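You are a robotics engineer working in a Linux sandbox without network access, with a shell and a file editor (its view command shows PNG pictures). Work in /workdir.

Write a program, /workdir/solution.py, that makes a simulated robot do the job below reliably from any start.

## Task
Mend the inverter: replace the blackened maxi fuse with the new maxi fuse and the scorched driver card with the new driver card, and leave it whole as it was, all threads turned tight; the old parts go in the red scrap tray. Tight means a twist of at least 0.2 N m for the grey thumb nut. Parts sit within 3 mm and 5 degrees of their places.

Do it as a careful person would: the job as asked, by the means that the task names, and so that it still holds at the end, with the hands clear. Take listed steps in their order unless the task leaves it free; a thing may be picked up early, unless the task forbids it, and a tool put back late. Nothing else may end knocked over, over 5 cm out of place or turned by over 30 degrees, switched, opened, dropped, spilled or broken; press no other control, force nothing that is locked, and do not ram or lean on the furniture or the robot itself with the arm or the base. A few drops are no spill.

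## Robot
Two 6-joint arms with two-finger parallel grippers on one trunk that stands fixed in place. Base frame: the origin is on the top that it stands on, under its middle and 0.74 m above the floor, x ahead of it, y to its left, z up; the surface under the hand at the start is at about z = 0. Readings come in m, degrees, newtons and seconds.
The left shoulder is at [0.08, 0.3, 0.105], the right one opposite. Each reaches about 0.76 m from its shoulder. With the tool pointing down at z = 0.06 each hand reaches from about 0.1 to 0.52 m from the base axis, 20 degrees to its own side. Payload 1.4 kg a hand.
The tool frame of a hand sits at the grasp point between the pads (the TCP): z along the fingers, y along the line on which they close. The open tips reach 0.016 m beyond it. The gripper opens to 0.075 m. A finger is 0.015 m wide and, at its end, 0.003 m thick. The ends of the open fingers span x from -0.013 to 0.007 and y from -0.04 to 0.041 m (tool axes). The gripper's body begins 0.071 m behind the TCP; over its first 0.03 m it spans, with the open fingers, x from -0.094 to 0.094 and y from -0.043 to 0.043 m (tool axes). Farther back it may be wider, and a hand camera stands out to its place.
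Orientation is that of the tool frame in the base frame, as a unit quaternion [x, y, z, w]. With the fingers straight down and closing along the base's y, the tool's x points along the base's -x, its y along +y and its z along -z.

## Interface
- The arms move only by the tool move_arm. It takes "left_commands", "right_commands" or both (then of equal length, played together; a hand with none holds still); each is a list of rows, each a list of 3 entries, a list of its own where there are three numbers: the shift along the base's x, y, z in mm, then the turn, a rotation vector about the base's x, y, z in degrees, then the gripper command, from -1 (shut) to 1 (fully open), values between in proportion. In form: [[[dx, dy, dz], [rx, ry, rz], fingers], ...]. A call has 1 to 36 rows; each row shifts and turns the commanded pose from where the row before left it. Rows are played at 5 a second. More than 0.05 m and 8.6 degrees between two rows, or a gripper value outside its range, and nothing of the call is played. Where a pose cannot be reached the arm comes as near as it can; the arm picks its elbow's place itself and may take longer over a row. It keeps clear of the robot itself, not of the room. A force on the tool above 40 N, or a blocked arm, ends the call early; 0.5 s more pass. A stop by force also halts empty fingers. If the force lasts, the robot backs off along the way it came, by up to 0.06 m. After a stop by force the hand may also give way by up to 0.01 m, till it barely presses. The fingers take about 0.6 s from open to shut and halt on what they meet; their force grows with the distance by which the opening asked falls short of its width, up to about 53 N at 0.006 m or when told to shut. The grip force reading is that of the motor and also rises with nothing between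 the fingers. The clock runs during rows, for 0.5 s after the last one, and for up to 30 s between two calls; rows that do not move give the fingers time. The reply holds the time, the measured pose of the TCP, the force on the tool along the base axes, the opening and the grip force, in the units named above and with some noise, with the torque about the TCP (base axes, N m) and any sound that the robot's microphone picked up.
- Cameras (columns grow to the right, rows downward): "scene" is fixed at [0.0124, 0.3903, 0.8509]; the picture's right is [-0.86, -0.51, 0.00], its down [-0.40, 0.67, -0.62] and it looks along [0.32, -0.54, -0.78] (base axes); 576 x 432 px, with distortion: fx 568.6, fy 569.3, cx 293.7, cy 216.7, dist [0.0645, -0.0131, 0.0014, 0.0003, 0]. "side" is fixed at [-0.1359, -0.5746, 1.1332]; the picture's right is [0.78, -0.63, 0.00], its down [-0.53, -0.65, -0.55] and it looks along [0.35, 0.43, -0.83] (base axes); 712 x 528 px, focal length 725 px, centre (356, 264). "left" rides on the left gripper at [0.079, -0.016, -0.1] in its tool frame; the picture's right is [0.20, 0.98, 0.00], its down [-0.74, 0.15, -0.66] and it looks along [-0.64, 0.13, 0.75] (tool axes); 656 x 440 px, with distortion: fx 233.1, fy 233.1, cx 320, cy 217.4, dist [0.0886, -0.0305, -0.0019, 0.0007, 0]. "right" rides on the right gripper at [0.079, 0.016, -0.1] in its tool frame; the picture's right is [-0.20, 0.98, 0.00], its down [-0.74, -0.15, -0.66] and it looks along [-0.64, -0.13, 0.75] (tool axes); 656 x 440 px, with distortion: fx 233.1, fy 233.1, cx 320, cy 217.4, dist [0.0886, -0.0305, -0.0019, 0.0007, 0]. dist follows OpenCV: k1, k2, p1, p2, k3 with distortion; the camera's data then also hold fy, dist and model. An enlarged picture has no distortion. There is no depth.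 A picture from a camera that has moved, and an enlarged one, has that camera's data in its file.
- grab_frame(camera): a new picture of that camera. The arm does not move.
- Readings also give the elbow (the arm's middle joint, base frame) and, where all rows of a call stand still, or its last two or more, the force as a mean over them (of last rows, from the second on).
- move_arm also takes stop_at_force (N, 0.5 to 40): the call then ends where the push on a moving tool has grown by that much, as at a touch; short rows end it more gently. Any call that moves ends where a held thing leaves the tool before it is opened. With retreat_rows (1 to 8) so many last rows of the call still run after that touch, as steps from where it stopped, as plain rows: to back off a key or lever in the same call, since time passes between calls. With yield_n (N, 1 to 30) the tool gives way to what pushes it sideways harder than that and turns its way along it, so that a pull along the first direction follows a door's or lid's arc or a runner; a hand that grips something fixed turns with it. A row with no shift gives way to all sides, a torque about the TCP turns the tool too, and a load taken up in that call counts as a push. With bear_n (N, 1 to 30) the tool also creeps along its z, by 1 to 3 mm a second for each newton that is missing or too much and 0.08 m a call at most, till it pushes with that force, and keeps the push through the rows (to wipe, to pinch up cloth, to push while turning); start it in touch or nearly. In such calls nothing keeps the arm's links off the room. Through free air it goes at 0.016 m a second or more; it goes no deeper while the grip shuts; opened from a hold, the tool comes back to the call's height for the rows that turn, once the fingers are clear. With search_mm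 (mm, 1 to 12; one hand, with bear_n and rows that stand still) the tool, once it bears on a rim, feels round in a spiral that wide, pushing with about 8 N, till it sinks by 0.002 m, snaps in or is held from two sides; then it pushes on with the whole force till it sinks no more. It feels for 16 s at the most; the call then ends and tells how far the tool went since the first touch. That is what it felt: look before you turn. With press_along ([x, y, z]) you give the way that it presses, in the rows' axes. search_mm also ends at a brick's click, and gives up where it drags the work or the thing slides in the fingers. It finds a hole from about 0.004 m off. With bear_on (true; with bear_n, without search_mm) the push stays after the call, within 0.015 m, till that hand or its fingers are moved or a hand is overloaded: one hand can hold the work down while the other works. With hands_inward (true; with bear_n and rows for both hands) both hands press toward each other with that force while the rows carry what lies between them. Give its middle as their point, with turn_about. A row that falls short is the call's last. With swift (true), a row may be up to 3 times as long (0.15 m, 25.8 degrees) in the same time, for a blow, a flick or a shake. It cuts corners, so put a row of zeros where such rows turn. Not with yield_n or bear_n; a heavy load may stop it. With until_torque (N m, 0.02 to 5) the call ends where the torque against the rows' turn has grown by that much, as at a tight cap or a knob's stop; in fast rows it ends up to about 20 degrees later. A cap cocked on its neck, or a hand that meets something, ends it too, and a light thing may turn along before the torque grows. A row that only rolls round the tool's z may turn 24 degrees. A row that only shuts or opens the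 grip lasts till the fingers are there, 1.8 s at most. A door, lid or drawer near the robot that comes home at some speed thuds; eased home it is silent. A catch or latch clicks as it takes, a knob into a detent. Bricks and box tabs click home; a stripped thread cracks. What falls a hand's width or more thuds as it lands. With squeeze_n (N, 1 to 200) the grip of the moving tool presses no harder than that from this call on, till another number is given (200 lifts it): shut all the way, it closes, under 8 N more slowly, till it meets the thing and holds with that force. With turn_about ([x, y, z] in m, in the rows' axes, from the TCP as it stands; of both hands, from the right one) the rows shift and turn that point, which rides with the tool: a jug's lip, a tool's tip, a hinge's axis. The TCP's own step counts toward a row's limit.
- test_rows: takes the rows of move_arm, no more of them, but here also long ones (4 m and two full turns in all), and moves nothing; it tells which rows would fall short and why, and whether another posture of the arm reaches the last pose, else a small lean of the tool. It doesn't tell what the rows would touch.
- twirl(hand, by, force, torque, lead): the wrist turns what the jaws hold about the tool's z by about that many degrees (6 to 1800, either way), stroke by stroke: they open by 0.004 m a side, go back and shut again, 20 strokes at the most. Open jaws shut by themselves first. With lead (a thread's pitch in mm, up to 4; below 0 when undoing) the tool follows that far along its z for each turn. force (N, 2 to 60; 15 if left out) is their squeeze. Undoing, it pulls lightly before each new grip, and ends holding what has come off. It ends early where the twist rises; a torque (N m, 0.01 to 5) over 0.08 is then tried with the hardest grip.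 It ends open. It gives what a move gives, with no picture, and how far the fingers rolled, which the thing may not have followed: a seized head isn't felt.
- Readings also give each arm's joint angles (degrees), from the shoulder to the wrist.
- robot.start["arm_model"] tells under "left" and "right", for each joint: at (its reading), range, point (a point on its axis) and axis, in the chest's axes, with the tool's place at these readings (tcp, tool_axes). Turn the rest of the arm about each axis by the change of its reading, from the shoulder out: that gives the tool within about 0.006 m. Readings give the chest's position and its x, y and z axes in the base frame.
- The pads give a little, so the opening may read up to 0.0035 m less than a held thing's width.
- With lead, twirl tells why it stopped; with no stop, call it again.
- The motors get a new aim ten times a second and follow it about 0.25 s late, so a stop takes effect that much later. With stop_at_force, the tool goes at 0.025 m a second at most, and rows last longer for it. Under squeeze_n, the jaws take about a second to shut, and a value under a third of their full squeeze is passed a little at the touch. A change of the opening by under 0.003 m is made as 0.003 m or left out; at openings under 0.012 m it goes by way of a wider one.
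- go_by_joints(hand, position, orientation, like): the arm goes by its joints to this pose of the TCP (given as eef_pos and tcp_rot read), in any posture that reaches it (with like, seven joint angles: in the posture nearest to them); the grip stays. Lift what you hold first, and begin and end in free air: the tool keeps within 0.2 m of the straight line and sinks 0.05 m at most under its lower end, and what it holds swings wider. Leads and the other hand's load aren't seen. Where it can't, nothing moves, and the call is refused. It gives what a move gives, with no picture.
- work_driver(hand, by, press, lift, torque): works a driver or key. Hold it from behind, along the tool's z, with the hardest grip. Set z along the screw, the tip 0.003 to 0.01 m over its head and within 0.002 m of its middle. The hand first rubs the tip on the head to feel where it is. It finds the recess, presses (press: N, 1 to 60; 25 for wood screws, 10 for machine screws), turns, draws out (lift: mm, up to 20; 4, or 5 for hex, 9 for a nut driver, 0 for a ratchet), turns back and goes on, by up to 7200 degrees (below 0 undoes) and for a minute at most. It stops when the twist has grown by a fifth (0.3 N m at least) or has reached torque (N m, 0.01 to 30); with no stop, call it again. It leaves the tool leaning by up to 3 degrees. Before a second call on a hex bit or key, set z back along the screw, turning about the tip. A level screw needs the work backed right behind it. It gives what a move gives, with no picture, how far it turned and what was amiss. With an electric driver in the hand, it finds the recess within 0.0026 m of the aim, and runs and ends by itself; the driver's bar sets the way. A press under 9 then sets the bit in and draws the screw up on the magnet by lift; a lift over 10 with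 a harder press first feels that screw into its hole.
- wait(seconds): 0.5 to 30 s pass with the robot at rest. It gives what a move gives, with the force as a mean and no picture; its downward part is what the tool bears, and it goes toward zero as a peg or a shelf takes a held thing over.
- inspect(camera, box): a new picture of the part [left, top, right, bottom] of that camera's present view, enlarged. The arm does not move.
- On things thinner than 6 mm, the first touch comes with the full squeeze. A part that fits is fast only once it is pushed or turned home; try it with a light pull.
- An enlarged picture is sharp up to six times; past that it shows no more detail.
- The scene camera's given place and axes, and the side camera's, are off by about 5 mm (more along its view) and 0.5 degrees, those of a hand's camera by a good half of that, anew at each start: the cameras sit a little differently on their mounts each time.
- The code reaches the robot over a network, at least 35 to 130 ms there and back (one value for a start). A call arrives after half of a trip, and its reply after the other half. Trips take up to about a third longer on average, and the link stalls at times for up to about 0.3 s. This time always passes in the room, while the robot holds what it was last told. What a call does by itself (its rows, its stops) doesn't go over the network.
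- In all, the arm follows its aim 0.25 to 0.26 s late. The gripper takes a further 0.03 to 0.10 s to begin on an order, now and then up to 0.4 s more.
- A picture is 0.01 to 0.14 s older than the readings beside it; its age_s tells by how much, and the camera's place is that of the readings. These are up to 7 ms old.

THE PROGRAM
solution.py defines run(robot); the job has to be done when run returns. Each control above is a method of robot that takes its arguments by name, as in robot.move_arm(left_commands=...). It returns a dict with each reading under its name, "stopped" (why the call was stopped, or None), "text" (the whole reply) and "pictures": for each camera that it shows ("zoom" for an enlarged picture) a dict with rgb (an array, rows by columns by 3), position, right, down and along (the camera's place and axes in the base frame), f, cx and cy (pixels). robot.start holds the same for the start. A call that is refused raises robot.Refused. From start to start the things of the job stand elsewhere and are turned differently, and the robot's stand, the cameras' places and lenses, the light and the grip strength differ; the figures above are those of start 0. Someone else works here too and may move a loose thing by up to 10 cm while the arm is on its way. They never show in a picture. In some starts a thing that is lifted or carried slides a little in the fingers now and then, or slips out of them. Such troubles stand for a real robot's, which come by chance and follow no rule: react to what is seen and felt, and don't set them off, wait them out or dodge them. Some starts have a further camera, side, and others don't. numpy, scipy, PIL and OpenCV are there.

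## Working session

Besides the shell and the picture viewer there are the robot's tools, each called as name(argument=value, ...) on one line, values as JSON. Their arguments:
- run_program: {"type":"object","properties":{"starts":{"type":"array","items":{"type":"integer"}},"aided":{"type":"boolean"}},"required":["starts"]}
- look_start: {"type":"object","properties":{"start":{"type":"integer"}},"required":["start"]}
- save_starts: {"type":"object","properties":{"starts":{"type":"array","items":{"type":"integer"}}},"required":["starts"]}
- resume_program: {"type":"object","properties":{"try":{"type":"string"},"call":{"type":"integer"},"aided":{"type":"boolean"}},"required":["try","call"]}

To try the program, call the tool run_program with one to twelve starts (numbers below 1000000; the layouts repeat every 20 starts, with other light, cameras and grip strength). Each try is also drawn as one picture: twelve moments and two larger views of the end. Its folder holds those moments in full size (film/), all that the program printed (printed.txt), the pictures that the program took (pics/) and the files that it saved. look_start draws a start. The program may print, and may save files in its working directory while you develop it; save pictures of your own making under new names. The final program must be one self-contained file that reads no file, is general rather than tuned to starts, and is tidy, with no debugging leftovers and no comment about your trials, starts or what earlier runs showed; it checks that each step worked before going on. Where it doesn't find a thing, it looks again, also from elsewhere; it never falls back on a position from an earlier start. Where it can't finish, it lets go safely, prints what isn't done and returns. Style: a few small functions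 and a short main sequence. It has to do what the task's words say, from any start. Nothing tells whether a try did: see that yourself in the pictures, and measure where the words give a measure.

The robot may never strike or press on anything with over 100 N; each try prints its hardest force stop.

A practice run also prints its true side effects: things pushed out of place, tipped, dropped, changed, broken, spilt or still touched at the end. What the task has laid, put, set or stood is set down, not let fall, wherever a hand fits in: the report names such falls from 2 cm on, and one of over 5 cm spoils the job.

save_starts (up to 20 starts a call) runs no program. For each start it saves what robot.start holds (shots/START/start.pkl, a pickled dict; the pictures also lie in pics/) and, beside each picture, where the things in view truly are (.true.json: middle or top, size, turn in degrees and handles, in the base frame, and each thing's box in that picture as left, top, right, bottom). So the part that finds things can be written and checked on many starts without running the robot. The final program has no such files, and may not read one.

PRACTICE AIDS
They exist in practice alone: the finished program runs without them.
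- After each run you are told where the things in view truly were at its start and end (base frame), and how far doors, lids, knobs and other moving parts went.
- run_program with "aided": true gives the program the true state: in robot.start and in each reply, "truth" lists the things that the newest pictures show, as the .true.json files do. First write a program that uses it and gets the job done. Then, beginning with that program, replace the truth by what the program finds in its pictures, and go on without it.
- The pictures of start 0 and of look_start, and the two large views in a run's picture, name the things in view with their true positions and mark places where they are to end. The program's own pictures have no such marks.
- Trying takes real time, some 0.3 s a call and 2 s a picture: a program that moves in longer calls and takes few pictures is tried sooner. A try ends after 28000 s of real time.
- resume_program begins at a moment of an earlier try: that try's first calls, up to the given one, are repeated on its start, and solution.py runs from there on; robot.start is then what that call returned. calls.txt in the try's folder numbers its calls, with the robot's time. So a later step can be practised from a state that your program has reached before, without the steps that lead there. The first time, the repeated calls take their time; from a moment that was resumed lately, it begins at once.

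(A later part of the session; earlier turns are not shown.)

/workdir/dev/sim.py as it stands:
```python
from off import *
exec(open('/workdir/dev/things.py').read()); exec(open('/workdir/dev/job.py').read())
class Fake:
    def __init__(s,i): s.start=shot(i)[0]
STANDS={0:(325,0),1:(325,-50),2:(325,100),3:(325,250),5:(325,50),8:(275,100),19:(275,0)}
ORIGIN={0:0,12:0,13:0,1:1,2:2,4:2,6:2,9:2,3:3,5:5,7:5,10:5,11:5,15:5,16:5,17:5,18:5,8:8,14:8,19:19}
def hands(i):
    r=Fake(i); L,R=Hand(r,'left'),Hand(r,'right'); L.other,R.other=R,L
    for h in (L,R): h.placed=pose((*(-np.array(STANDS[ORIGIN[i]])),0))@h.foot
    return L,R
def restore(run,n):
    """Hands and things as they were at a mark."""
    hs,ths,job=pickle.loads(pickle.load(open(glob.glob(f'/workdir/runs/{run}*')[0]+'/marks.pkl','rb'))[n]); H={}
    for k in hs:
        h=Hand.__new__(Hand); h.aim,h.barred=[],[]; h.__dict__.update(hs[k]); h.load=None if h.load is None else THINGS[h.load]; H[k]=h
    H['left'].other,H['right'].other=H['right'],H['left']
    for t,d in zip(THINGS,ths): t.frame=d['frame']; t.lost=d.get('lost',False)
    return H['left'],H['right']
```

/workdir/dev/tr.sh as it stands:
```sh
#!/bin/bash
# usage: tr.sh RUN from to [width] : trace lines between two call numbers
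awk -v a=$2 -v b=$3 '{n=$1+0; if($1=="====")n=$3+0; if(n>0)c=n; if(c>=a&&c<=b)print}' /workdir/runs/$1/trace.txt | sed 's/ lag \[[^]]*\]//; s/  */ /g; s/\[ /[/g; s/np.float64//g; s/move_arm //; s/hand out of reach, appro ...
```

```bash
cd /workdir && cat dev/things.py; cat dev/dbg.py; cat dev/r.py; cat dev/final.py
```

```text
# ---------------------------------------------------------------- the things


class Thing:
    """A loose thing. Its frame is at the middle of its top, and has the inverter's axes where it belongs.

    body lists the blocks that have its colour, trim the other blocks, and marks the wires of what is drawn on it.
    It comes to rest with one of its tilts about y, as a rule the first.
    A knurled thing departs from its blocks by that many mm, and is told by the outline of its colour alone.
    """

    def __init__(self, name, colour, seat, tilts, step, body, trim=(), marks=(), knurl=0.):
        self.name, self.colour, self.seat, self.tilts, self.knurl = name, colour, pose(seat), tilts, knurl
        self.lost = self.upset = False
        self.body, self.trim = [Solid(points) for points in body], [Solid(points) for points in trim]
        wires = [solid.wires(step) for solid in self.body + self.trim] + [np.c_[mark, 0 * mark] for mark in marks]
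        self.wires = np.vstack(wires)
        self.coloured = np.arange(len(self.wires)) < sum(map(len, wires[:len(body)]))
        self.size, self.middle = np.ptp(self.wires[:, :3], axis=0), Z * np.vstack(body)[:, 2].min() / 2
        self.frame = self.seat

    @property
    def place(self):
        return apply(self.frame, self.middle)

    @property
    def seated(self):
        return norm(self.place - apply(self.seat, self.middle)) < 4

    @property
    def over_seat(self):
        return norm((self.place - self.seat[:3, 3])[:2]) < 8

    @property
    def height(self):
        """How high its middle lies over the ground, as a rule."""
        return -self.lowest(self.laid(0 * Z, 0, self.tilts[0]))

    def left_at(self, frame):
        """Take note that it has been let go at a pose."""
        self.frame = frame

    def lowest(self, frame):
        return apply(frame, self.wires[:, :3])[:, 2].min()

    def distance(self, points):
        return np.min([solid.distance(apply(inv(self.frame), points)) for solid in self.body + self.trim], 0)

    def silhouette(self, picture, view, solids=None):
        shape = np.zeros(picture.rgb.shape[:2], np.float32)
        for solid in self.body if solids is None else solids:
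            cv2.fillConvexPoly(shape, cv2.convexHull(np.int32(16 * picture.pixels(apply(view, solid.points)))), 1, shift=4)
        return shape

    def visible(self, eye, screens):
        """Which wires show as edges from a point."""
        points, one, other = self.wires[:, :3], self.wires[:, 6:9], self.wires[:, 9:]
        facing = np.c_[((eye - points) * one).sum(1), ((eye - points) * other).sum(1)] >= 0
        shown = np.where((one * other).sum(1) < .75, facing.any(1), facing[:, 0] != facing[:, 1])
        for solid in (*self.body, *self.trim, *screens):
            shown[shown] = ~solid.hides(points[shown], eye)
        return shown

    def match(self, picture, frame, spread, starts, screens=()):
        """Fit the wires to a picture from several starting poses; returns the best pose and how well it agrees."""
        view, smooth = inv(picture.frame) @ frame, np.log(blur(picture.rgb, 1) + 30)
        colour = blur(self.colour(picture).astype(np.float32), 1)
        in_the_open = 1 - cv2.dilate(self.silhouette(picture, view, screens), np.ones((15, 15)))
        noise = max(1, self.knurl * picture.focal[0] / view[2, 3])

        def edges(view, reach):
            shown = self.visible(inv(view)[:3, 3], screens)
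            pixels, normals, seen = outline(picture, view, self.wires[shown])
            offsets = np.arange(-reach, reach + .1, .5)
            across = pixels[:, None] + normals[:, None] * offsets[:, None]
            if reach > 10 or self.knurl:
                inner = sample(self.silhouette(picture, view), pixels[:, None] + normals[:, None] * [[-2], [2]])
                side = (inner[:, 1] - inner[:, 0]).round() * self.coloured[shown]
                profile, seen = np.gradient(sample(colour, across), axis=1) * side[:, None], seen & (side != 0)
            else:
                profile = 2 * np.minimum(norm(np.gradient(sample(smooth, across), axis=1), axis=2), 1)
            (offset, strong), edges.total = peaks(profile, offsets, .06), seen.sum()
            good = seen & strong
            return self.wires[shown][good, :3], (pixels + normals * offset[:, None])[good], normals[good]

        def attempt(start, reaches):
            change, _, count = fit(picture, view, np.diag(np.square(spread)), edges, np.maximum(reaches, round(3 * noise)), noise,
                                   untwist(inv(frame) @ start))
            shape = self.silhouette(picture, view @ twist(change))
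            around = cv2.dilate(shape, np.ones((31, 31))) - cv2.dilate(shape, None)
            stray = (colour * in_the_open * around).sum() / (shape.sum() + 1)
            fill = ((colour * in_the_open * shape).sum() + 30) / ((in_the_open * shape).sum() + 30)
            agreement = count / max(edges.total, 20) * (fill if self.knurl else min(1, 4 * fill))
            return agreement - .003 * ((change / spread) ** 2).sum(), stray, frame @ twist(change)

        score, stray, found = max((attempt(start, reaches) for start in starts for reaches in ((24, 12, 6, 4, 3), (8, 6, 4, 3))),
                                  key=lambda entry: entry[0] - 2 * entry[1])
        return found, score - min(2 * stray, .25)

    def track(self, picture, frame, spread, fingers=(), tries=10):
        """The pose at which the thing is seen near an expected one, and how well the picture agrees."""
        screens, starts = [Solid(apply(inv(frame), points)) for points in fingers], [frame]
        hidden = self.silhouette(picture, inv(picture.frame) @ frame, screens)
        colour = np.pad(((self.colour(picture) - np.float32(.3)) * (1 - hidden))[::2, ::2], 100)
        for change in np.random.default_rng(0).uniform(-1.5, 1.5, (tries, 6)) * spread:
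            away = apply(frame, self.middle) - picture.frame[:3, 3]
            deeper = away * (frame[:3, :3] @ change[:3] @ away) / (away @ away)
            start = shifted(frame @ twist(change * [0, 0, 0, 1, 1, 1]), deeper)
            view = inv(picture.frame) @ start
            shape = blur(self.silhouette(picture, view), 3)[::2, ::2]
            shift = 2 * np.array(cv2.minMaxLoc(cv2.matchTemplate(colour, shape, cv2.TM_CCORR))[3]) - 200
            starts.append(shifted(start, picture.frame[:3, :2] @ (shift * apply(view, self.middle)[2] / picture.focal)))
        return self.match(picture, frame, np.array(spread), starts, screens)

    def laid(self, place, yaw, tilt):
        return pose(place, turn(Z * yaw) @ turn(Y * tilt)) @ pose(-self.middle)

    def resting(self, picture, pixel, tilt):
        """Where the thing's middle is if it shows at a pixel and rests, with a tilt, on the cover or else on the ground."""
        height = -self.lowest(self.laid(0 * Z, 0, tilt))
        place = picture.on_level(pixel, COVER.frame[2, 3] - 24 + height)[0]
        if self is not COVER and COVER.distance(place - height * Z) < 1:
            return place
        return picture.on_level(pixel, ground(picture.on_level(pixel, height + 4)[0]) + height)[0]

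    def grounded(self, picture, frame, tilt):
        """A pose moved along the line of sight till the thing rests on something."""
        middle = apply(frame, self.middle)
        return shifted(frame, self.resting(picture, picture.project(middle), tilt) - middle)

    def lying(self, picture, near, screens=()):
        """The pose at which the thing rests under the patch of its colour near a place, and how well that agrees."""
        covered = self.silhouette(picture, inv(picture.frame), [Solid(points) for points in screens])
        _, labels, stats, centres = cv2.connectedComponentsWithStats(np.uint8(self.colour(picture) * (covered == 0)))
        if len(stats) < 2:
            return self.frame, 0
        area = self.silhouette(picture, inv(picture.frame) @ self.laid(near, 0, self.tilts[0])).sum() + 1
        off = norm(centres[1:] - picture.project(near), axis=1) / area ** .5
        best = 1 + (abs(np.log(stats[1:, 4] / area)) + off / 2).argmin()
        patch, found = labels == best, []
        for tilt in self.tilts:
            middle = self.resting(picture, centres[best], tilt)
            for first in (0, 180) if tilt else (-90,):
                frame = min((self.laid(middle, yaw, tilt) for yaw in range(first, first + 180, 6)),
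                            key=lambda frame: abs(self.silhouette(picture, inv(picture.frame) @ frame) - patch).sum())
                spread = [6, 8, 8, 8, 4, 4] if tilt else [15, 15, 6, 3, 3, 6]
                found.append((*self.track(picture, frame, spread, screens, 3 if tilt else 8), tilt))
        frame, score, tilt = max(found, key=lambda entry: entry[1])
        return self.grounded(picture, frame, tilt) if norm(self.size) < 100 else frame, score


class Nut(Thing):
    """A thumb nut. Once upset, its brass hub tells whether it lies on its head, and its plain top whether it leans."""

    LEAN = 46

    def __init__(self, stud):
        super().__init__('nut', self.metal, (*stud, 97), [0], 1, [prism(12.6, 0, -10)], [prism(7.3, -9, -17)], knurl=.6)

    def metal(self, picture):
        red, green, blue = blur(picture.rgb, 1).transpose(2, 0, 1) + 1
        mask = (red > .82 * blue) & (red < 1.15 * blue) & (red > .85 * green)
        if self.upset:
            mask |= tinted(picture, (25, 60), .1) & (cv2.dilate(brass(picture), np.ones((9, 9))) > 0)
        return solid_parts(picture, mask, .018)

    def left_at(self, frame):
        place = apply(frame, self.middle)
        self.lost = self.upset = slant(frame) > 14
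        self.frame = frame if self.upset else self.laid(np.r_[place[:2], ground(place) + self.height], 0, 0)

    def lying(self, picture, near, screens=()):
        frame, score = super().lying(picture, near, screens)
        if not self.upset or score < .2:
            return frame, score
        shape = self.silhouette(picture, inv(picture.frame) @ frame)
        on_head = (brass(picture) * shape).sum() > .13 * shape.sum()
        shades = np.log(blur(picture.rgb.sum(2), 1.5) + 30)
        top, found = np.vstack([circle(0 * Z, radius)[:, :3] for radius in (3, 5.5, 9, 10.5)]), []
        for yaw, tilt in [(0, 180)] if on_head else [(0, 0)] + [(yaw, self.LEAN) for yaw in range(0, 360, 15)]:
            start = self.grounded(picture, self.laid(apply(frame, self.middle), yaw, tilt), tilt)
            lie, score = self.track(picture, start, [3, 3, 3, 2, 2, 1], screens, 0)
            uneven = 0 if on_head else sample(shades, picture.project(apply(lie, top))[None]).std()
            found.append((score - 3 * min(uneven, .15) - .04 * (tilt == self.LEAN), self.grounded(picture, lie, tilt), score))
        return max(found, key=lambda entry: entry[0])[1:]


def ground(place):
    """Height of the board or the table under something that lies at a place."""
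    return float(np.interp(max(abs(place[0] - 50) - 165, abs(place[1]) - 385), [0, 20], [8, 0]))


def hue(low, high, least):
    return lambda picture: tinted(picture, (low, high), least)


def card_green(picture):
    """Both of the card's greens, or only that of its head where the inverter's own circuit board fills the view."""
    mask = tinted(picture, (95, 165), .33)
    return mask if mask.mean() < .2 else tinted(picture, (95, 134), .33)


def solid_parts(picture, mask, size):
    """A mask without its specks and threads; size is their greatest width as an angle."""
    width = 2 * int(picture.focal[0] * size / 2) + 1
    return cv2.morphologyEx(mask.astype(np.uint8), cv2.MORPH_OPEN, cv2.getStructuringElement(cv2.MORPH_ELLIPSE, (width, width)))


def brass(picture):
    return solid_parts(picture, tinted(picture, (32, 47), .35), .018)


def burnt(picture):
    red, green, blue = blur(picture.rgb, 1).transpose(2, 0, 1) + 1
    mask = (red > 1.15 * blue) & (green > .95 * blue) & (red > .9 * green) & (red < 1.8 * green) & (red + green < 230)
    return solid_parts(picture, mask, .009)


def prism(radius, top, bottom):
    return np.vstack([circle((0, 0, z), radius, 20)[:, :3] for z in (top, bottom)])


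def maxi_fuse(name, colour):
    return Thing(name, colour, (-23.5, 30, 54), [-90], 1, [block(4.48, 14.6, 0, -2), block(4.17, 14.24, -1, -21.45)],
                 [block(.4, 4.13, -21, -33.85) + y * Y for y in (-8.34, 8.34)],
                 [rectangle(-1.45, 1.45, y - 1.27, y + 1.27, .6, .6) for y in (-11.12, 11.12)])


def driver_card(name, colour):
    return Thing(name, colour, (-21.5, -24, 61), [-80, 80], 1, [block(6, 25, 0, -9, 1.8, .9), block(.85, 25, -8, -32)],
                 [block(.8, half, -31, -39.8) + y * Y for y, half in ((-13, 5), (7, 11))])


def socket(seat, x, y, slots):
    return Thing('socket', lambda picture: ~tinted(picture, (95, 185), .3), seat, [0], 1, [block(x, y, 0, 17 - seat[2])], [],
                 [rectangle(-half_x, half_x, middle - half_y, middle + half_y, 0, 1) for middle, half_x, half_y in slots])


STUDS = [(x, y) for y in (86, -86) for x in (-51, 51)]
PINS = [(0, -62), (0, 62)]
FUSE, OLD_FUSE = maxi_fuse('new fuse', hue(10, 40, .25)), maxi_fuse('old fuse', burnt)
CARD, OLD_CARD = driver_card('new card', card_green), driver_card('old card', burnt)
COVER = Thing('cover', hue(205, 240, .58), (0, 0, 104), [0], 3, [block(60, 95, -24, -74, 3)], [block(8, 43, 0, -10)],
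              [circle((*stud, -24), 3.5, 12) for stud in STUDS])
GUARD = Thing('guard', hue(20, 85, .11), (0, 0, 75), [0], 2, [block(44, 70, -9, -12, 6), block(7, 21, 0, -10, 3)], [],
              [circle((*pin, -9), 2.8, 12) for pin in PINS])
NUTS = [Nut(stud) for stud in STUDS]
TRAY = Thing('tray', hue(-15, 12, .5), (0, 0, -99), [0], 3, [block(65, 45, 0, -25, 12)])
SOCKETS = {FUSE: socket((-23.5, 30, 32.7), 8.15, 18.5, [(y, .75, 4.4) for y in (-8.3, 8.3)]),
           CARD: socket((-21.5, -24, 29), 4.5, 24, [(-13, 1.1, 5.35), (7, 1.1, 11.3)])}
THINGS = [FUSE, CARD, OLD_FUSE, OLD_CARD, COVER, GUARD, TRAY, *NUTS]

# ---- development only
import pickle, time, builtins, traceback, glob
np.set_printoptions(precision=1, suppress=True, linewidth=220)
LOG = []; HANDS = {}; MARKS = {}; JOB = {}; DEPTH = [0]
TRACE = open('trace.txt', 'w', buffering=1)
def print(*a, **k):
    builtins.print(*a, file=TRACE, **k)
    if str(a[0]).startswith('Trouble'): builtins.print(JOB.get('step'), LOG[-1]['n'], *a)
def say(*a): builtins.print(*a); print(*a)
class Spy:
    def __init__(s, robot):
        s._r = robot; s.start = robot.start; s.Refused = robot.Refused; s.n = 0; s.tag = ''; s.last = robot.start
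    def __getattr__(s, name):
        def call(**kw):
            try: r = getattr(s._r, name)(**kw)
            except s.Refused as ex: s.n += 1; print(s.n, 'REFUSED', name, str(ex)[:200]); raise
            s.n += 1
            if 'time' in r: s.last = r
            e = {k: v for k, v in r.items() if k != 'pictures'}
            e['pics'] = {c: dict(p, rgb=cv2.imencode('.png', p['rgb'])[1].tobytes()) for c, p in r.get('pictures', {}).items()}
            e.update(call=name, kw=kw, n=s.n, tag=s.tag, hands={k: dict(true=h.true(), mount=h.mount, q=h.q, width=h.width, command=h.command, band=h.band, gains=h.gains) for k, h in HANDS.items()})
            x = [l for l in r.get('text', '').split('\n') if l and not l.startswith(('time', 'left_', 'right_', 'chest', 'stops so far', 'hardest')) and 'allow a turn' not in l]
            if x and name not in ('grab_frame', 'inspect'): print(s.n, '!!', name, ' | '.join(x)[:260])
            LOG.append(e)
            return r
        return call
def show(h, note='', target=None):
    T = h.true(); s = f'{h.robot.n} {note} {h.name[0]} p{T[:3,3]}'
    if target is not None: s += f' e{(T[:3,3]-target[:3,3])}{angles(T[:3,:3]@target[:3,:3].T)}'
    print(s, 'F', h.force, 'lag', h.command - h.q, 'w %.1f' % h.width, h.squeeze)
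def thing(robot, name): return [t for t in robot.last.get('truth', []) if name in t['name']]
def truth(robot, name):
    name = {'fuse': 'new maxi', 'card': 'new driver'}.get(name, name)
    return [np.round(1000 * np.array(t.get('centre', t.get('top'))) - JOB['origin'], 1).tolist() + [t['yaw'], t.get('tilt')] for t in thing(robot, name)]
def traced(cls, name, after):
    f = getattr(cls, name)
    def g(s, *a, **k):
        DEPTH[0] += 1
        try: r = f(s, *a, **k)
        finally: DEPTH[0] -= 1
        after(s, r, *a, **k); return r
    setattr(cls, name, g)
traced(Hand, '__init__', lambda h, r, *a: HANDS.update({h.name: h}))
traced(Hand, 'locate', lambda h, r: print(h.robot.n, 'fix', h.name[0], h.count, h.surprise))
traced(Hand, 'calibrate', lambda h, r: print(h.robot.n, 'cal', r, h.cal.round(2).tolist()))
traced(Hand, 'settle', lambda h, r, f, *a, **k: show(h, f'settle {r}', h.eased(f)))
traced(Hand, 'glide', lambda h, r, f, *a, **k: DEPTH[0] or show(h, 'glide', h.eased(f)))
traced(Hand, 'travel', lambda h, r, f, *a, **k: show(h, 'travel', h.eased(f)))
traced(Hand, 'push', lambda h, r, f, *a, **k: show(h, f'push {np.array(f)}'))
traced(Hand, 'jaws', lambda h, r, w: show(h, f'jaws {w:.0f}'))
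traced(Hand, 'best', lambda h, r, *a, **k: setattr(h, 'gap', (r[1] + r[0][0], r[0][0]) if r[0] else (0, 0)))
traced(Hand, 'choose', lambda h, r, *a, **k: print('chose gap %.1f cost %.1f' % h.gap, r[0], 'yaw %.0f pitch %.0f' % (heading(r[1][0][:3, 1]) - 90, np.degrees(np.arcsin(-r[1][0][2, 0]))), r[1][0][:3, 3], r[2:] if len(r) > 2 and np.ndim(r[2]) < 2 else ''))
def _seen(t, r, picture, f, *a, **k):
    if DEPTH[0]: return
    LOG[-1]['seen'] = ((THINGS + list(SOCKETS.values())).index(t), r[0], picture.frame, r[1], f); f = f if np.ndim(f) == 2 else pose(f)
    print(LOG[-1]['n'], 'seen', t.name, '%.2f' % r[1], untwist(r[0]), 'change', apply(r[0], t.middle) - apply(f, t.middle), angles(r[0][:3, :3] @ f[:3, :3].T))
traced(Thing, 'track', _seen); traced(Thing, 'lying', _seen)
def state():
    ix = lambda t: None if t is None else THINGS.index(t)
    return pickle.dumps(({k: {a: (ix(b) if a == 'load' else b) for a, b in h.__dict__.items() if a not in ('robot', 'lens', 'reply', 'other')} for k, h in HANDS.items()},
                         [{a: b for a, b in t.__dict__.items() if a in ('frame', 'lost')} for t in THINGS], JOB))
def mark(robot, label=''):
    MARKS[robot.n] = state(); print('==== mark', robot.n, label, 't=%.0f' % robot.last['time'])
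def marked(name):
    f = globals()[name]
    def g(h, *a):
        JOB['time'] = h.robot.last['time']; mark(h.robot, name); return f(h, *a)
    globals()[name] = g
for _n in ('plug', 'hand_over', 'discard', 'start_thread', 'tighten'): marked(_n)
def dump(robot):
    MARKS[robot.n] = state(); pickle.dump(LOG, open('log.pkl', 'wb')); pickle.dump(MARKS, open('marks.pkl', 'wb'))
def load_state(robot):
    """Find the mark that matches the resumed moment."""
    t = robot.start['time']; qs = {k: Hand(robot, k).q for k in ('left', 'right')}; found = []
    for d in sorted(glob.glob('/workdir/runs/*/marks.pkl'), reverse=True):
        for n, blob in pickle.load(open(d, 'rb')).items():
            try: hs, ths, job = pickle.loads(blob)
            except ValueError: continue
            if len(hs) == 2 and 'step' in job and job['step'] is not None and 'q' in hs['left']:
                found.append((max(abs(h['q'] - qs[k]).max() for k, h in hs.items()) + abs(job.get('time', 0) - t) / 20, d, n, hs, ths, job))
    miss, d, n, hs, ths, job = min(found, key=lambda f: f[0])
    say('resumed', d[14:], n, 'miss %.2f' % miss, 'time', t, job['time']); return n, hs, ths, job
def resume(robot):
    n, hs, ths, job = load_state(robot); robot.n = n; JOB.update(job)
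    for k in hs:
        h = Hand.__new__(Hand); h.aim, h.barred, h.gains = [], [], np.ones(3); h.__dict__.update(hs[k]); h.robot = robot; HANDS[k] = h
        h.load = None if h.load is None else THINGS[h.load]
        h.lens = Picture(robot._r.grab_frame(camera=k)['pictures'][k]); robot.n += 1; h.read(robot.start)
    HANDS['left'].other, HANDS['right'].other = HANDS['right'], HANDS['left']
    return ths
def develop(robot, last=99, extra=None):
    robot = Spy(robot)
    try:
        if robot.start['time'] > 1:
            robot.start = dict(robot.start); pics = {}
            for c in ('left', 'right', 'scene'): pics[c] = robot._r.grab_frame(camera=c)['pictures'][c]
            robot.start['pictures'] = pics
            ths = resume(robot); robot.n += 3; L, R = HANDS['left'], HANDS['right']; steps = plan(L, R)
            for t, d in zip(THINGS, ths): t.frame = d['frame']; t.lost = d.get('lost', False)
            if 'v' not in JOB: JOB['step'] += 1; JOB['v'] = 2
        else:
            L, R = Hand(robot, 'left'), Hand(robot, 'right'); L.other, R.other = R, L; steps = plan(L, R); JOB['step'] = 0; JOB['v'] = 2
        for k in range(JOB['step'], min(last, len(steps))):
            JOB['step'] = k; JOB['time'] = robot.last['time']; mark(robot, f'step {k} {steps[k][0]}')
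            if not attempt((L, R), *steps[k][1:]): raise Failed('gave up')
            JOB['step'] = k + 1; o = inv(L.base)[:3, 3]; JOB['origin'] = np.array([np.round((o[0] - 25) / 50) * 50 + 25, np.round(o[1] / 50) * 50, 0])
        JOB['time'] = robot.last['time']; mark(robot, 'end')
        if extra: extra(robot, L, R)
        elif last > 50: finish(L); finish(R)
        say('done', robot.n, robot.last['time'], 'cpu %.0f' % time.process_time())
    except Exception as ex:
        print(traceback.format_exc()); say('FAILED step', JOB.get('step'), 'call', robot.n, repr(ex)[:200])
    finally: JOB['time'] = robot.last['time']; dump(robot)
def run(robot): develop(robot)
"""Build the tidy solution.py from the sources."""
import re
s='\n'.join(open(f'/workdir/dev/{n}.py').read().rstrip('\n') for n in ('core','things','job'))+'\n'
def sub(a,b):
    global s
    assert s.count(a)==1,a; s=s.replace(a,b)
s=re.sub(r'^ +show\(.*\n','',s,flags=re.M)
sub("        self.cal = np.r_[result.x, abs(result.fun).max()]\n","")
sub('''        self.count, frame, covariance = max(fits, key=lambda entry: entry[0])
        self.surprise = untwist(inv(self.true()) @ frame)
        if self.count > 80:
            self.learn(self.surprise, covariance, slopes)
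        return self.count > 80
''','''        count, frame, covariance = max(fits, key=lambda entry: entry[0])
        if count > 80:
            self.learn(untwist(inv(self.true()) @ frame), covariance, slopes)
        return count > 80
''')
s='''"""Mend the inverter: take off its nuts, cover and guard, change the fuse and the driver card, and close it again.

All poses are in the inverter's frame, which each hand finds from the lines painted on the repair board. Things are
found by fitting wire models to the hand cameras' pictures. plan() at the end lists the steps; each of them checks
its own result, and is begun again from how things stand if it fails.
"""
'''+s
assert not re.search(r'\b(show|truth|DEBUG|say)\(',s)
open('/workdir/solution.py','w').write(s)
print(s.count('\n'),'lines; longest',max(map(len,s.split('\n'))),'; over 130:',sum(len(l)>130 for l in s.split('\n')))
```

```bash
cd /workdir && export PYTHONPATH=$PYTHONPATH:/workdir/dev; for r in runs/037_*; do echo $r; cat $r/printed.txt | cut -c1-150; done; dev/tr.sh 037_start106 515 533 200 | head -40
```

```text
runs/037_start102
10 693 Trouble: the old card has slipped from the fingers.
11 951 Trouble: the new card does not go in.
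11 1094 Trouble: the new card does not go in.
11 1234 Trouble: the new card does not go in.
11 1372 Trouble: the new card does not go in.
11 1506 Trouble: the new card does not go in.
11 1654 Trouble: the new card does not go in.
FAILED step 11 call 1657 Failed('gave up')
runs/037_start103
15 1011 Trouble: a nut does not take its thread.
15 1130 Trouble: a nut does not take its thread.
15 1262 Trouble: a nut does not take its thread.
15 1386 Trouble: a nut does not take its thread.
15 1512 Trouble: a nut does not take its thread.
15 1631 Trouble: a nut does not take its thread.
FAILED step 15 call 1634 Failed('gave up')
runs/037_start105
done 1210 1837.9 cpu 55
runs/037_start106
9 529 Trouble: the right arm was stopped on its way.
done 1273 1941.3 cpu 68
runs/037_start108
11 749 Trouble: the right arm was stopped on its way.
11 765 Trouble: the right arm was stopped on its way.
11 776 Trouble: the right arm was stopped on its way.
17 1388 Trouble: the left arm was stopped on its way.
done 1419 2228.7 cpu 74
runs/037_start109
9 521 Trouble: the fingers have missed the new fuse.
done 1293 2000.1 cpu 71
runs/037_start112
done 1169 1775.0 cpu 59
runs/037_start113
done 1239 1963.0 cpu 63
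runs/037_start114
done 1269 1952.0 cpu 59
runs/037_start115
8 485 Trouble: the left arm was stopped on its way.
done 1160 1838.1 cpu 54
runs/037_start116
5 355 Trouble: the right arm was stopped on its way.
done 1204 1869.6 cpu 70
runs/037_start117
done 1282 1992.8 cpu 65
515 fix r 215 [0.2 0.8 -0.3 -0.2 -0.2 -0.3]
516 seen new fuse 0.83 [-135.2 -220.2 8.6 23.7 -101.5 32.4] change [-3.1 -0. 1.7] [2.2 -2.7 0.6]
517 glide r p[-118.6 -207.9 42.1] e[0.3 0.4 -0.2][0.1 0. -0.2] F [1.3 -0.1 2.2] w 43.7 0.1
517 settle True r p[-118.6 -207.9 42.1] e[0.3 0.4 -0.2][0.1 0. -0.2] F [1.3 -0.1 2.2] w 43.7 0.1
518 glide r p[-120. -209.9 25.1] e[-1.1 -1.5 0.8][-0.3 0.4 0.1] F [1.2 0.4 4.6] w 43.7 0.0
519 jaws 0 r p[-118.8 -211.8 24.7] F [-0.2 -1. 3.4] w 28.9 54.6
520 glide r p[-119.8 -213.8 52. ] e[-1. -1.9 -2.7][-0.5 0.4 0.3] F [-0.4 -0.6 -3.6] w 28.9 54.0
chose gap 5.3 cost -4.3 46.9 yaw -165 pitch -12 [-169.6 -231.5 18.7] 
523 travel r p[-172. -231.3 29.8] e[-2.4 0.3 -1.9][-0.5 0.3 0.4] F [-0.4 0.8 2.4] w 28.9 53.8
524 fix r 25 [1.9 -0.7 0.9 0.3 0.1 -0.1]
525 seen new fuse 0.71 [-149.9 -226.9 19.7 -117.1 -5.4 -115. ] change [0.4 3.9 1.1] [8.8 1.8 -1.1]
527 settle True r p[-169.6 -235. 31.9] e[0.7 -0.9 1.6][0.6 -0. -0.6] F [0.4 -0.4 -3.1] w 28.9 54.3
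528 !! right OOR: row 3 (row 3: the arm would meet the robot's body; short by 0.003 m and 0.0 degrees)
Trouble: the right arm was stopped on its way.
532 glide r p[-170.2 -238. 137.5] e[-0.4 -1.8 -0.5][-0.2 0.8 0.3] F [1.1 -1.3 -3. ] w 28.9 54.2
chose gap 0.5 cost -4.3 46.9 yaw -74 pitch -11 [-157.7 -245.6 17.3] 
```

```bash
cd /workdir; cat /tmp/ch2.py; cat dev/tr.sh; cat dev/seen.py
```

```text
from sim import *
np.set_printoptions(precision=0,suppress=True,linewidth=200)
for run in sys.argv[1:]:
  for d in sorted(glob.glob(f'/workdir/runs/{run}_*')):
    L=pickle.load(open(d+'/log.pkl','rb')); M=pickle.load(open(d+'/marks.pkl','rb')); o=pickle.loads(M[max(M)])[2]['origin']
    steps=sorted((n,pickle.loads(b)[2]['step']) for n,b in M.items()); ev={}
    for e in L:
        for t in e.get('truth') or []:
            if 'chassis' in t['name']:
                c=np.r_[1000*np.array(t['centre'])-o-(0,6.4,48),t['yaw']+90,t.get('tilt') or 0]
                if c[4]>=1 or abs(c[:4]).max()>1.8:
                    s=max([s for n,s in steps if n<e['n']],default=0); ev.setdefault(s,[]).append((e['n'],c))
    print(d[14:],' | '.join(f"s{s}: {len(v)}x tilt<={max(c[4] for _,c in v):.0f} xy<={max(norm(c[:2]) for _,c in v):.0f} ({v[0][0]}-{v[-1][0]})" for s,v in ev.items()))
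#!/bin/bash
# usage: tr.sh RUN from to [width] : trace lines between two call numbers
awk -v a=$2 -v b=$3 '{n=$1+0; if($1=="====")n=$3+0; if(n>0)c=n; if(c>=a&&c<=b)print}' /workdir/runs/$1/trace.txt | sed 's/ lag \[[^]]*\]//; s/  */ /g; s/\[ /[/g; s/np.float64//g; s/move_arm //; s/hand out of reach, approached as far as the arm can/OOR/' | cut -c1-${4:-170}
from sim import *
L=loadd(sys.argv[1]); want=[int(a) for a in sys.argv[4:]]; ims=[]
for e in L:
    if e['pics'] and e['call'] in('inspect','grab_frame') and (e['n'] in want or (not want and e['call']=='inspect')):
        p=pic(e); im=p.rgb.astype(np.uint8)
        if 'seen' in e:
            th=(THINGS+list(SOCKETS.values()))[e['seen'][0]]; p.frame=e['seen'][2]; h=e['hands'][e['kw']['camera']]
            im=overlay(th,p,e['seen'][1],fingers_of(h))
        cv2.putText(im,f"{e['n']} {e['seen'][3] if 'seen' in e else 0:.2f}",(5,30),0,1,(255,255,0),2); ims.append(im)
sheet(ims,int(sys.argv[2]),w=int(sys.argv[3]))
```

```bash
cd /workdir && export PYTHONPATH=$PYTHONPATH:/workdir/dev; dev/tr.sh 037_start108 738 800 220 | head -70; echo ------; dev/tr.sh 037_start108 1380 1395 220 | head -20; echo -----;  dev/tr.sh 037_start115 476 490 220 | head -20; echo ----; dev/tr.sh 037_start116 345 362 220 | head -24
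```

```text
738 fix r 0 [0. 0. 0. 0. -0. -0.]
739 seen new card 0.74 [-273.5 -248.4 15.2 32.6 -74. 37.2] change [0.4 -5.3 7.3] [0.8 0.6 -0.3]
740 glide r p[-271.9 -244.8 44.4] e[-0.7 1.1 -0.1][-0.4 0. 0.2] F [-0.4 4. 1.8] w 64.1 0.0
747 settle False r p[-271.7 -245.1 44.2] e[-0.5 0.9 -0.3][-0.4 0. 0.2] F [-1.2 3. 1.8] w 64.1 0.0
748 !! right OOR: row 1 (row 1: the arm would meet the robot's body; short by 0.008 m and 2.0 degrees)
Trouble: the right arm was stopped on its way.
752 glide r p[-272.6 -246.3 140.4] e[-0.9 -0.9 2.4][1.2 1.2 0.1] F [2. -0.1 -3.2] w 64.1 0.1
chose gap 20.0 cost 3.1 75 yaw 4 pitch 0 [-262.6 -237.1 74.9] 
754 travel r p[-263.1 -238.6 73.8] e[-0.5 -1.5 -1.1][-0.6 -0.2 0.2] F [1.6 0.3 2.7] w 74.9 0.0
755 fix r 26 [0.1 -0.5 0.1 -0. 0.1 0.1]
756 seen new card 0.68 [-271.4 -250.1 7.9 32.4 -74.3 38.1] change [2.1 -1.6 16. ] [32.4 -74.3 38.1]
chose gap 6.0 cost 2.0 64.0 yaw 46 pitch 0 [-264.2 -242.5 19.1] ((49.6),)
759 travel r p[-265. -242.5 47.9] e[-0.8 0.1 -1.2][-0.3 -0.1 0.4] F [-0.3 -0.1 3.5] w 64.1 0.1
760 fix r 62 [0.5 1. 1.1 0.3 -0.1 0.1]
761 seen new card 0.76 [-274.7 -250.1 13.9 32.1 -74.4 38.1] change [-3.3 -0.1 6. ] [-0.1 -0.2 -0.2]
762 glide r p[-268.2 -241.5 43.7] e[-0.8 1.1 0.6][0.1 0.1 0.1] F [1.3 0.8 2.5] w 64.1 0.1
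763 settle True r p[-268.2 -242. 43. ] e[-0.8 0.6 -0.1][-0. 0.1 -0.2] F [-0.7 3.7 0.9] w 64.1 0.0
764 !! right OOR: row 3 (row 3: the arm would meet the robot's body; short by 0.005 m and 0.0 degrees)
Trouble: the right arm was stopped on its way.
768 glide r p[-267.4 -239.9 136.3] e[-0.2 2.7 -1.7][0.9 0.1 0. ] F [1.3 -2.6 -3.6] w 64.1 0.1
chose gap 20.0 cost 3.2 75 yaw 5 pitch 0 [-263.8 -238.8 74.9] 
770 travel r p[-263.3 -238.3 74.2] e[0.5 0.4 -0.7][-0.5 -0.1 -0.1] F [0.5 -0.4 2.3] w 74.9 0.0
771 fix r 31 [0.2 -0.5 -0.4 -0. 0.1 0.1]
772 seen new card 0.67 [-271.6 -249.7 7.9 32.4 -74.3 38. ] change [3. 0.5 16. ] [32.4 -74.3 38. ]
chose gap 6.0 cost 2.3 64.0 yaw 46 pitch 15 [-267.4 -245.2 19.5] ((49.6),)
775 !! right OOR: row 6 (row 6: the arm would meet the robot's body; short by 0.004 m and 0.0 degrees)
Trouble: the right arm was stopped on its way.
779 glide r p[-266.1 -242.1 134.9] e[-0.8 3. -3.1][0.1 0. 0.1] F [2.9 -2.1 -3.2] w 64.1 0.2
chose gap 20.0 cost 3.1 75 yaw 3 pitch 0 [-260.8 -238.3 74.9] 
781 travel r p[-261. -239.1 73.6] e[-0.2 -0.8 -1.3][-0.5 0. -0.3] F [0.2 -0.1 2.2] w 74.9 0.1
782 fix r 49 [0.8 -0.2 0.3 -0.1 -0.1 0.2]
783 seen new card 0.66 [-271.2 -249.9 7.9 32.2 -74.3 38.2] change [0.4 -0.3 16. ] [32.2 -74.3 38.2]
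chose gap 6.0 cost 2.4 64.0 yaw 46 pitch -22 [-260.1 -238.3 16.6] ((49.6),)
786 travel r p[-260.2 -238.8 45.8] e[-0.1 -0.5 -0.8][-0.5 0.2 0.3] F [0.5 0. 2.3] w 64.1 0.0
787 fix r 103 [-0.7 2.1 1.2 0. -0.6 0.4]
788 seen new card 0.75 [-275.8 -249.3 12.5 31.9 -74.8 38.3] change [-4.5 0.5 4.7] [-0.1 -0.5 -0.2]
789 glide r p[-263.3 -238.8 39.4] e[1.3 -1.1 0.1][-0.3 -0.4 0.3] F [0.8 0.1 1.6] w 64.1 0.1
793 settle True r p[-264.1 -238.3 39.1] e[0.5 -0.6 -0.2][-0.4 -0.3 0.2] F [2.8 4.7 0.6] w 64.1 0.1
794 glide r p[-264.9 -241.5 22. ] e[-0.3 -3.7 0.7][-1.5 0. 0.2] F [-0.6 0.2 4.1] w 63.8 0.1
795 jaws 0 r p[-265.4 -240.3 21.3] F [-0.4 2.1 4.2] w 49.2 57.0
796 glide r p[-265.1 -240.4 49.4] e[0.4 -0.1 -2. ][0.1 0. -0.1] F [-0.3 0.2 -3.5] w 49.2 57.1
chose gap 7.0 cost -4.1 67.2 yaw -95 pitch -22 [-50.3 -307.8 27.6] 
799 travel r p[-50.5 -308.5 38.8] e[-0.1 -0.8 -1.8][0.1 1. -0.3] F [2.5 0. 2. ] w 49.2 57.0
800 fix r 113 [1. -0.5 2. -0.1 -0.5 0.1]
------
1380 twist 0.12 l p[52.5 -84. 99.6] F [-6.8 3.1 0.3] w 25.0 21.2
1381 jaws 58 l p[56.4 -82.5 100.3] F [-6. 5.5 -1.9] w 57.8 0.2
1385 settle True l p[49.3 -88.4 99.9] e[-0.6 -0.6 -0.5][0.3 0.8 -0.7] F [-0.8 3.7 -2.3] w 57.8 0.0
1386 jaws 23 l p[49.4 -88.6 99.9] F [0.4 1.2 0.3] w 25.2 21.1
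1387 !! stopped in row 10 (left hand): the held thing left the tool; the commanded pose is now the measured one
Trouble: the left arm was stopped on its way.
1391 glide l p[47. -105.8 139.7] e[2.5 -2.7 1.7][-0.9 -0.7 0.1] F [-6.3 5.2 -3.7] w 22.1 0.0
==== mark 1391 tighten t=2186
1392 travel l p[48.1 -84.8 136.8] e[-1.5 -0.3 -3.6][0.7 0.8 -0.3] F [3.8 -3.9 2.1] w 58.3 0.1
1393 fix l 148 [0.1 0.5 1.1 0. -0. -0.1]
1395 fix l 196 [-0.3 -0. -0.8 0.3 0.1 -0.1]
-----
481 settle True l p[67. -172.2 59.7] e[0.2 -0. -0.3][-0.2 0.2 -0.2] F [0.2 -1.1 2.5] w 7.9 51.4
482 glide l p[66.8 -170.4 43. ] e[-0. 1.7 2. ][0.8 -0.8 0.5] F [3.5 -8.2 5.4] w 7.9 51.1
483 jaws 26 l p[67.2 -171. 41.2] F [1.3 -1.9 0.7] w 25.9 0.1
484 !! left OOR: row 5 (row 5: the arm can't take that pose from this posture; short by 0.005 m and 0.0 degrees)
Trouble: the left arm was stopped on its way.
488 glide l p[66.5 -168.3 133.1] e[0.6 2.7 -4.9][0.8 0.9 -0.1] F [2.4 -4.5 2.8] w 25.9 0.0
==== mark 488 step 9 fit the new fuse t=783
489 travel l p[-68.3 284. 150.2] e[-2.7 -1. 0.2][0.2 -0.3 0.2] F [3. -1. 2.4] w 25.9 0.1
chose gap 5.7 cost 0.0 43.2 yaw -3 pitch 35 [-147.6 -198.3 15.9] ((28.8),)
----
345 push [0. 0. 5.] r p[52.8 -90.1 109.2] F [-1.4 0. -1.5] w 24.8 29.9
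346 push [0. 0. 6.] r p[54. -90. 120.6] F [0.6 1.6 -2.5] w 24.8 29.7
348 jaws 20 r p[54. -89.9 120.6] F [2.6 2.8 2. ] w 24.8 40.2
349 glide r p[52.8 -90.9 137.2] e[-1.2 -1. -0.8][-0.3 0.5 0. ] F [3.3 2.7 1.6] w 24.8 40.8
chose gap 12.0 cost 1.8 46 yaw 35 pitch 15 [148.3 -57.3 27.7] 
351 travel r p[147.8 -58.8 43.3] e[-0.5 -1.5 -0.4][-0.1 0.6 -0.2] F [-0.7 -1.9 1.5] w 24.8 40.6
352 fix r 149 [-0.3 -0.5 0.5 0.5 0.2 -0. ]
353 seen nut 0.34 [150.5 -58.4 38. -1.2 1.7 34.9] change [0.4 -0.8 -2.2] [-1. 0.8 0.2]
353 seen nut 0.64 [157.5 -55.2 29.6 -5.8 12.6 35.2] change [6.6 1.7 -10.4] [-8.6 9.7 0.6]
354 !! stopped in row 3 (right hand): the force on the tool passed its limit at 40 N (the readings are from after the stop); the commanded pose is now the measured one
Trouble: the right arm was stopped on its way.
358 glide r p[147.7 -59.8 130.5] e[-0.8 -0.9 -7.5][-0.8 1.2 -0. ] F [8. 5.6 4.6] w 24.8 40.5
chose gap 12.0 cost 7.0 46 yaw 83 pitch 30 [146.1 -40.6 35.6] 
361 travel r p[143.2 -42. 43.3] e[-2.9 -1.4 -8.2][-0.7 0.9 0.3] F [4. 2. 2.5] w 24.8 40.6
362 fix r 201 [-0.8 -0.4 0.6 -0.1 0.3 -0.3]
```

```bash
cd /workdir && export PYTHONPATH=$PYTHONPATH:/workdir/dev; python3 /tmp/ch2.py 037 035 034 033 2>&1 | cut -c1-260
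```

```text
037_start102 s5: 50x tilt<=3 xy<=3 (348-427) | s6: 24x tilt<=1 xy<=1 (428-451) | s7: 21x tilt<=1 xy<=1 (452-472) | s10: 18x tilt<=2 xy<=2 (731-748) | s11: 909x tilt<=2 xy<=2 (749-1657)
037_start103 s4: 3x tilt<=1 xy<=1 (287-289) | s15: 638x tilt<=2 xy<=13 (997-1634)
037_start105 s17: 1x tilt<=1 xy<=1 (1152-1152)
037_start106 
037_start108 s5: 2x tilt<=1 xy<=1 (419-420) | s16: 2x tilt<=1 xy<=1 (1202-1203)
037_start109 
037_start112 
037_start113 
037_start114 
037_start115 
037_start116 
037_start117 
035_start0 
035_start1 
035_start12 
035_start14 
035_start17 
035_start19 
035_start2 s2: 2x tilt<=1 xy<=1 (108-109) | s5: 4x tilt<=2 xy<=1 (431-434)
035_start3 
035_start4 
035_start5 
035_start7 
035_start8 
034_start0 
034_start1 
034_start12 
034_start14 
034_start17 
034_start19 
034_start2 s5: 1x tilt<=1 xy<=1 (360-360)
034_start3 s4: 4x tilt<=1 xy<=1 (271-274)
034_start4 
034_start5 
034_start7 
034_start8 
033_start41 
033_start45 
033_start47 
033_start54 
033_start56 
033_start57 
033_start58 
033_start59 
033_start60 
033_start62 s5: 5x tilt<=2 xy<=2 (387-399)
033_start63 
033_start64 
```

```bash
cd /workdir && export PYTHONPATH=$PYTHONPATH:/workdir/dev; dev/tr.sh 037_start116 352 385 220 | head -40; python3 dev/seen.py 037_start116 3 500 353 363; cat dev/tt.py
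```

```text
352 fix r 149 [-0.3 -0.5 0.5 0.5 0.2 -0. ]
353 seen nut 0.34 [150.5 -58.4 38. -1.2 1.7 34.9] change [0.4 -0.8 -2.2] [-1. 0.8 0.2]
353 seen nut 0.64 [157.5 -55.2 29.6 -5.8 12.6 35.2] change [6.6 1.7 -10.4] [-8.6 9.7 0.6]
354 !! stopped in row 3 (right hand): the force on the tool passed its limit at 40 N (the readings are from after the stop); the commanded pose is now the measured one
Trouble: the right arm was stopped on its way.
358 glide r p[147.7 -59.8 130.5] e[-0.8 -0.9 -7.5][-0.8 1.2 -0. ] F [8. 5.6 4.6] w 24.8 40.5
chose gap 12.0 cost 7.0 46 yaw 83 pitch 30 [146.1 -40.6 35.6] 
361 travel r p[143.2 -42. 43.3] e[-2.9 -1.4 -8.2][-0.7 0.9 0.3] F [4. 2. 2.5] w 24.8 40.6
362 fix r 201 [-0.8 -0.4 0.6 -0.1 0.3 -0.3]
363 seen nut 0.27 [147.1 -28.3 37.2 4.2 -4.6 83.7] change [-0.1 0.9 4.5] [4.7 0.4 0.2]
363 seen nut 0.76 [145.2 -36.6 38.7 11.6 -11.6 83.6] change [-2. -6.6 6.2] [14. 0.1 0.6]
370 settle False r p[149.9 -29.7 50. ] e[1.7 1.8 3.3][0.2 -0.3 -0.2] F [5. 3.6 1.5] w 24.8 40.3
371 glide r p[143.5 -34.6 30.1] e[-4.7 -3.1 2.4][-0.4 0.7 -0. ] F [5.5 4.4 2.4] w 24.8 40.1
372 jaws 43 r p[145.3 -33.2 30. ] F [7.6 5.3 2.7] w 42.8 0.1
373 glide r p[148.9 -30.5 146.5] e[3.7 2.7 8.5][1.4 -1.7 -0. ] F [-7.6 -3.9 -3.4] w 42.8 0.0
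chose gap 6.0 cost 0.0 44 yaw 38 pitch 15 [143.5 -32.5 27.7] (25.8,)
375 travel r p[142.8 -32.9 61.2] e[-0.7 -0.4 3.4][0. -0.1 0.1] F [-8.2 -6.6 -3.2] w 42.8 0.1
376 fix r 183 [0.7 0.4 0.8 0.4 0.1 0. ]
377 seen nut 0.92 [143.4 -32.7 26.3 -0.1 0.2 0.1] change [-1.8 -1.5 1.3] [-0.1 0.2 0.1]
378 glide r p[139.2 -36.4 40.3] e[-2.5 -2.4 -6.8][-0.9 1. -0.1] F [10. 7.2 1.4] w 42.8 0.0
385 settle False r p[138.9 -36.4 45.6] e[-2.8 -2.4 -1.5][-0.5 0.6 -0.1] F [-8.7 -6.3 -2.2] w 42.8 0.0
import sys,glob,pickle,numpy as np
# usage: tt.py RUN name from to : truth of a thing in world mm
d=glob.glob(f'/workdir/runs/{sys.argv[1]}*')[0]; L=pickle.load(open(d+'/log.pkl','rb')); M=pickle.load(open(d+'/marks.pkl','rb'))
o=pickle.loads(M[max(M)])[2].get('origin',np.zeros(3)); last=None
for e in L:
    if int(sys.argv[3])<=e['n']<=int(sys.argv[4]):
        s=[(t['name'][-14:],np.round(1000*np.array(t.get('centre',t.get('top')))-o,0).astype(int).tolist(),round(t['yaw']),t.get('tilt')) for t in e.get('truth',[]) if sys.argv[2] in t['name']]
        if s and s!=last: print(e['n'],e['call'],*s); last=s
```

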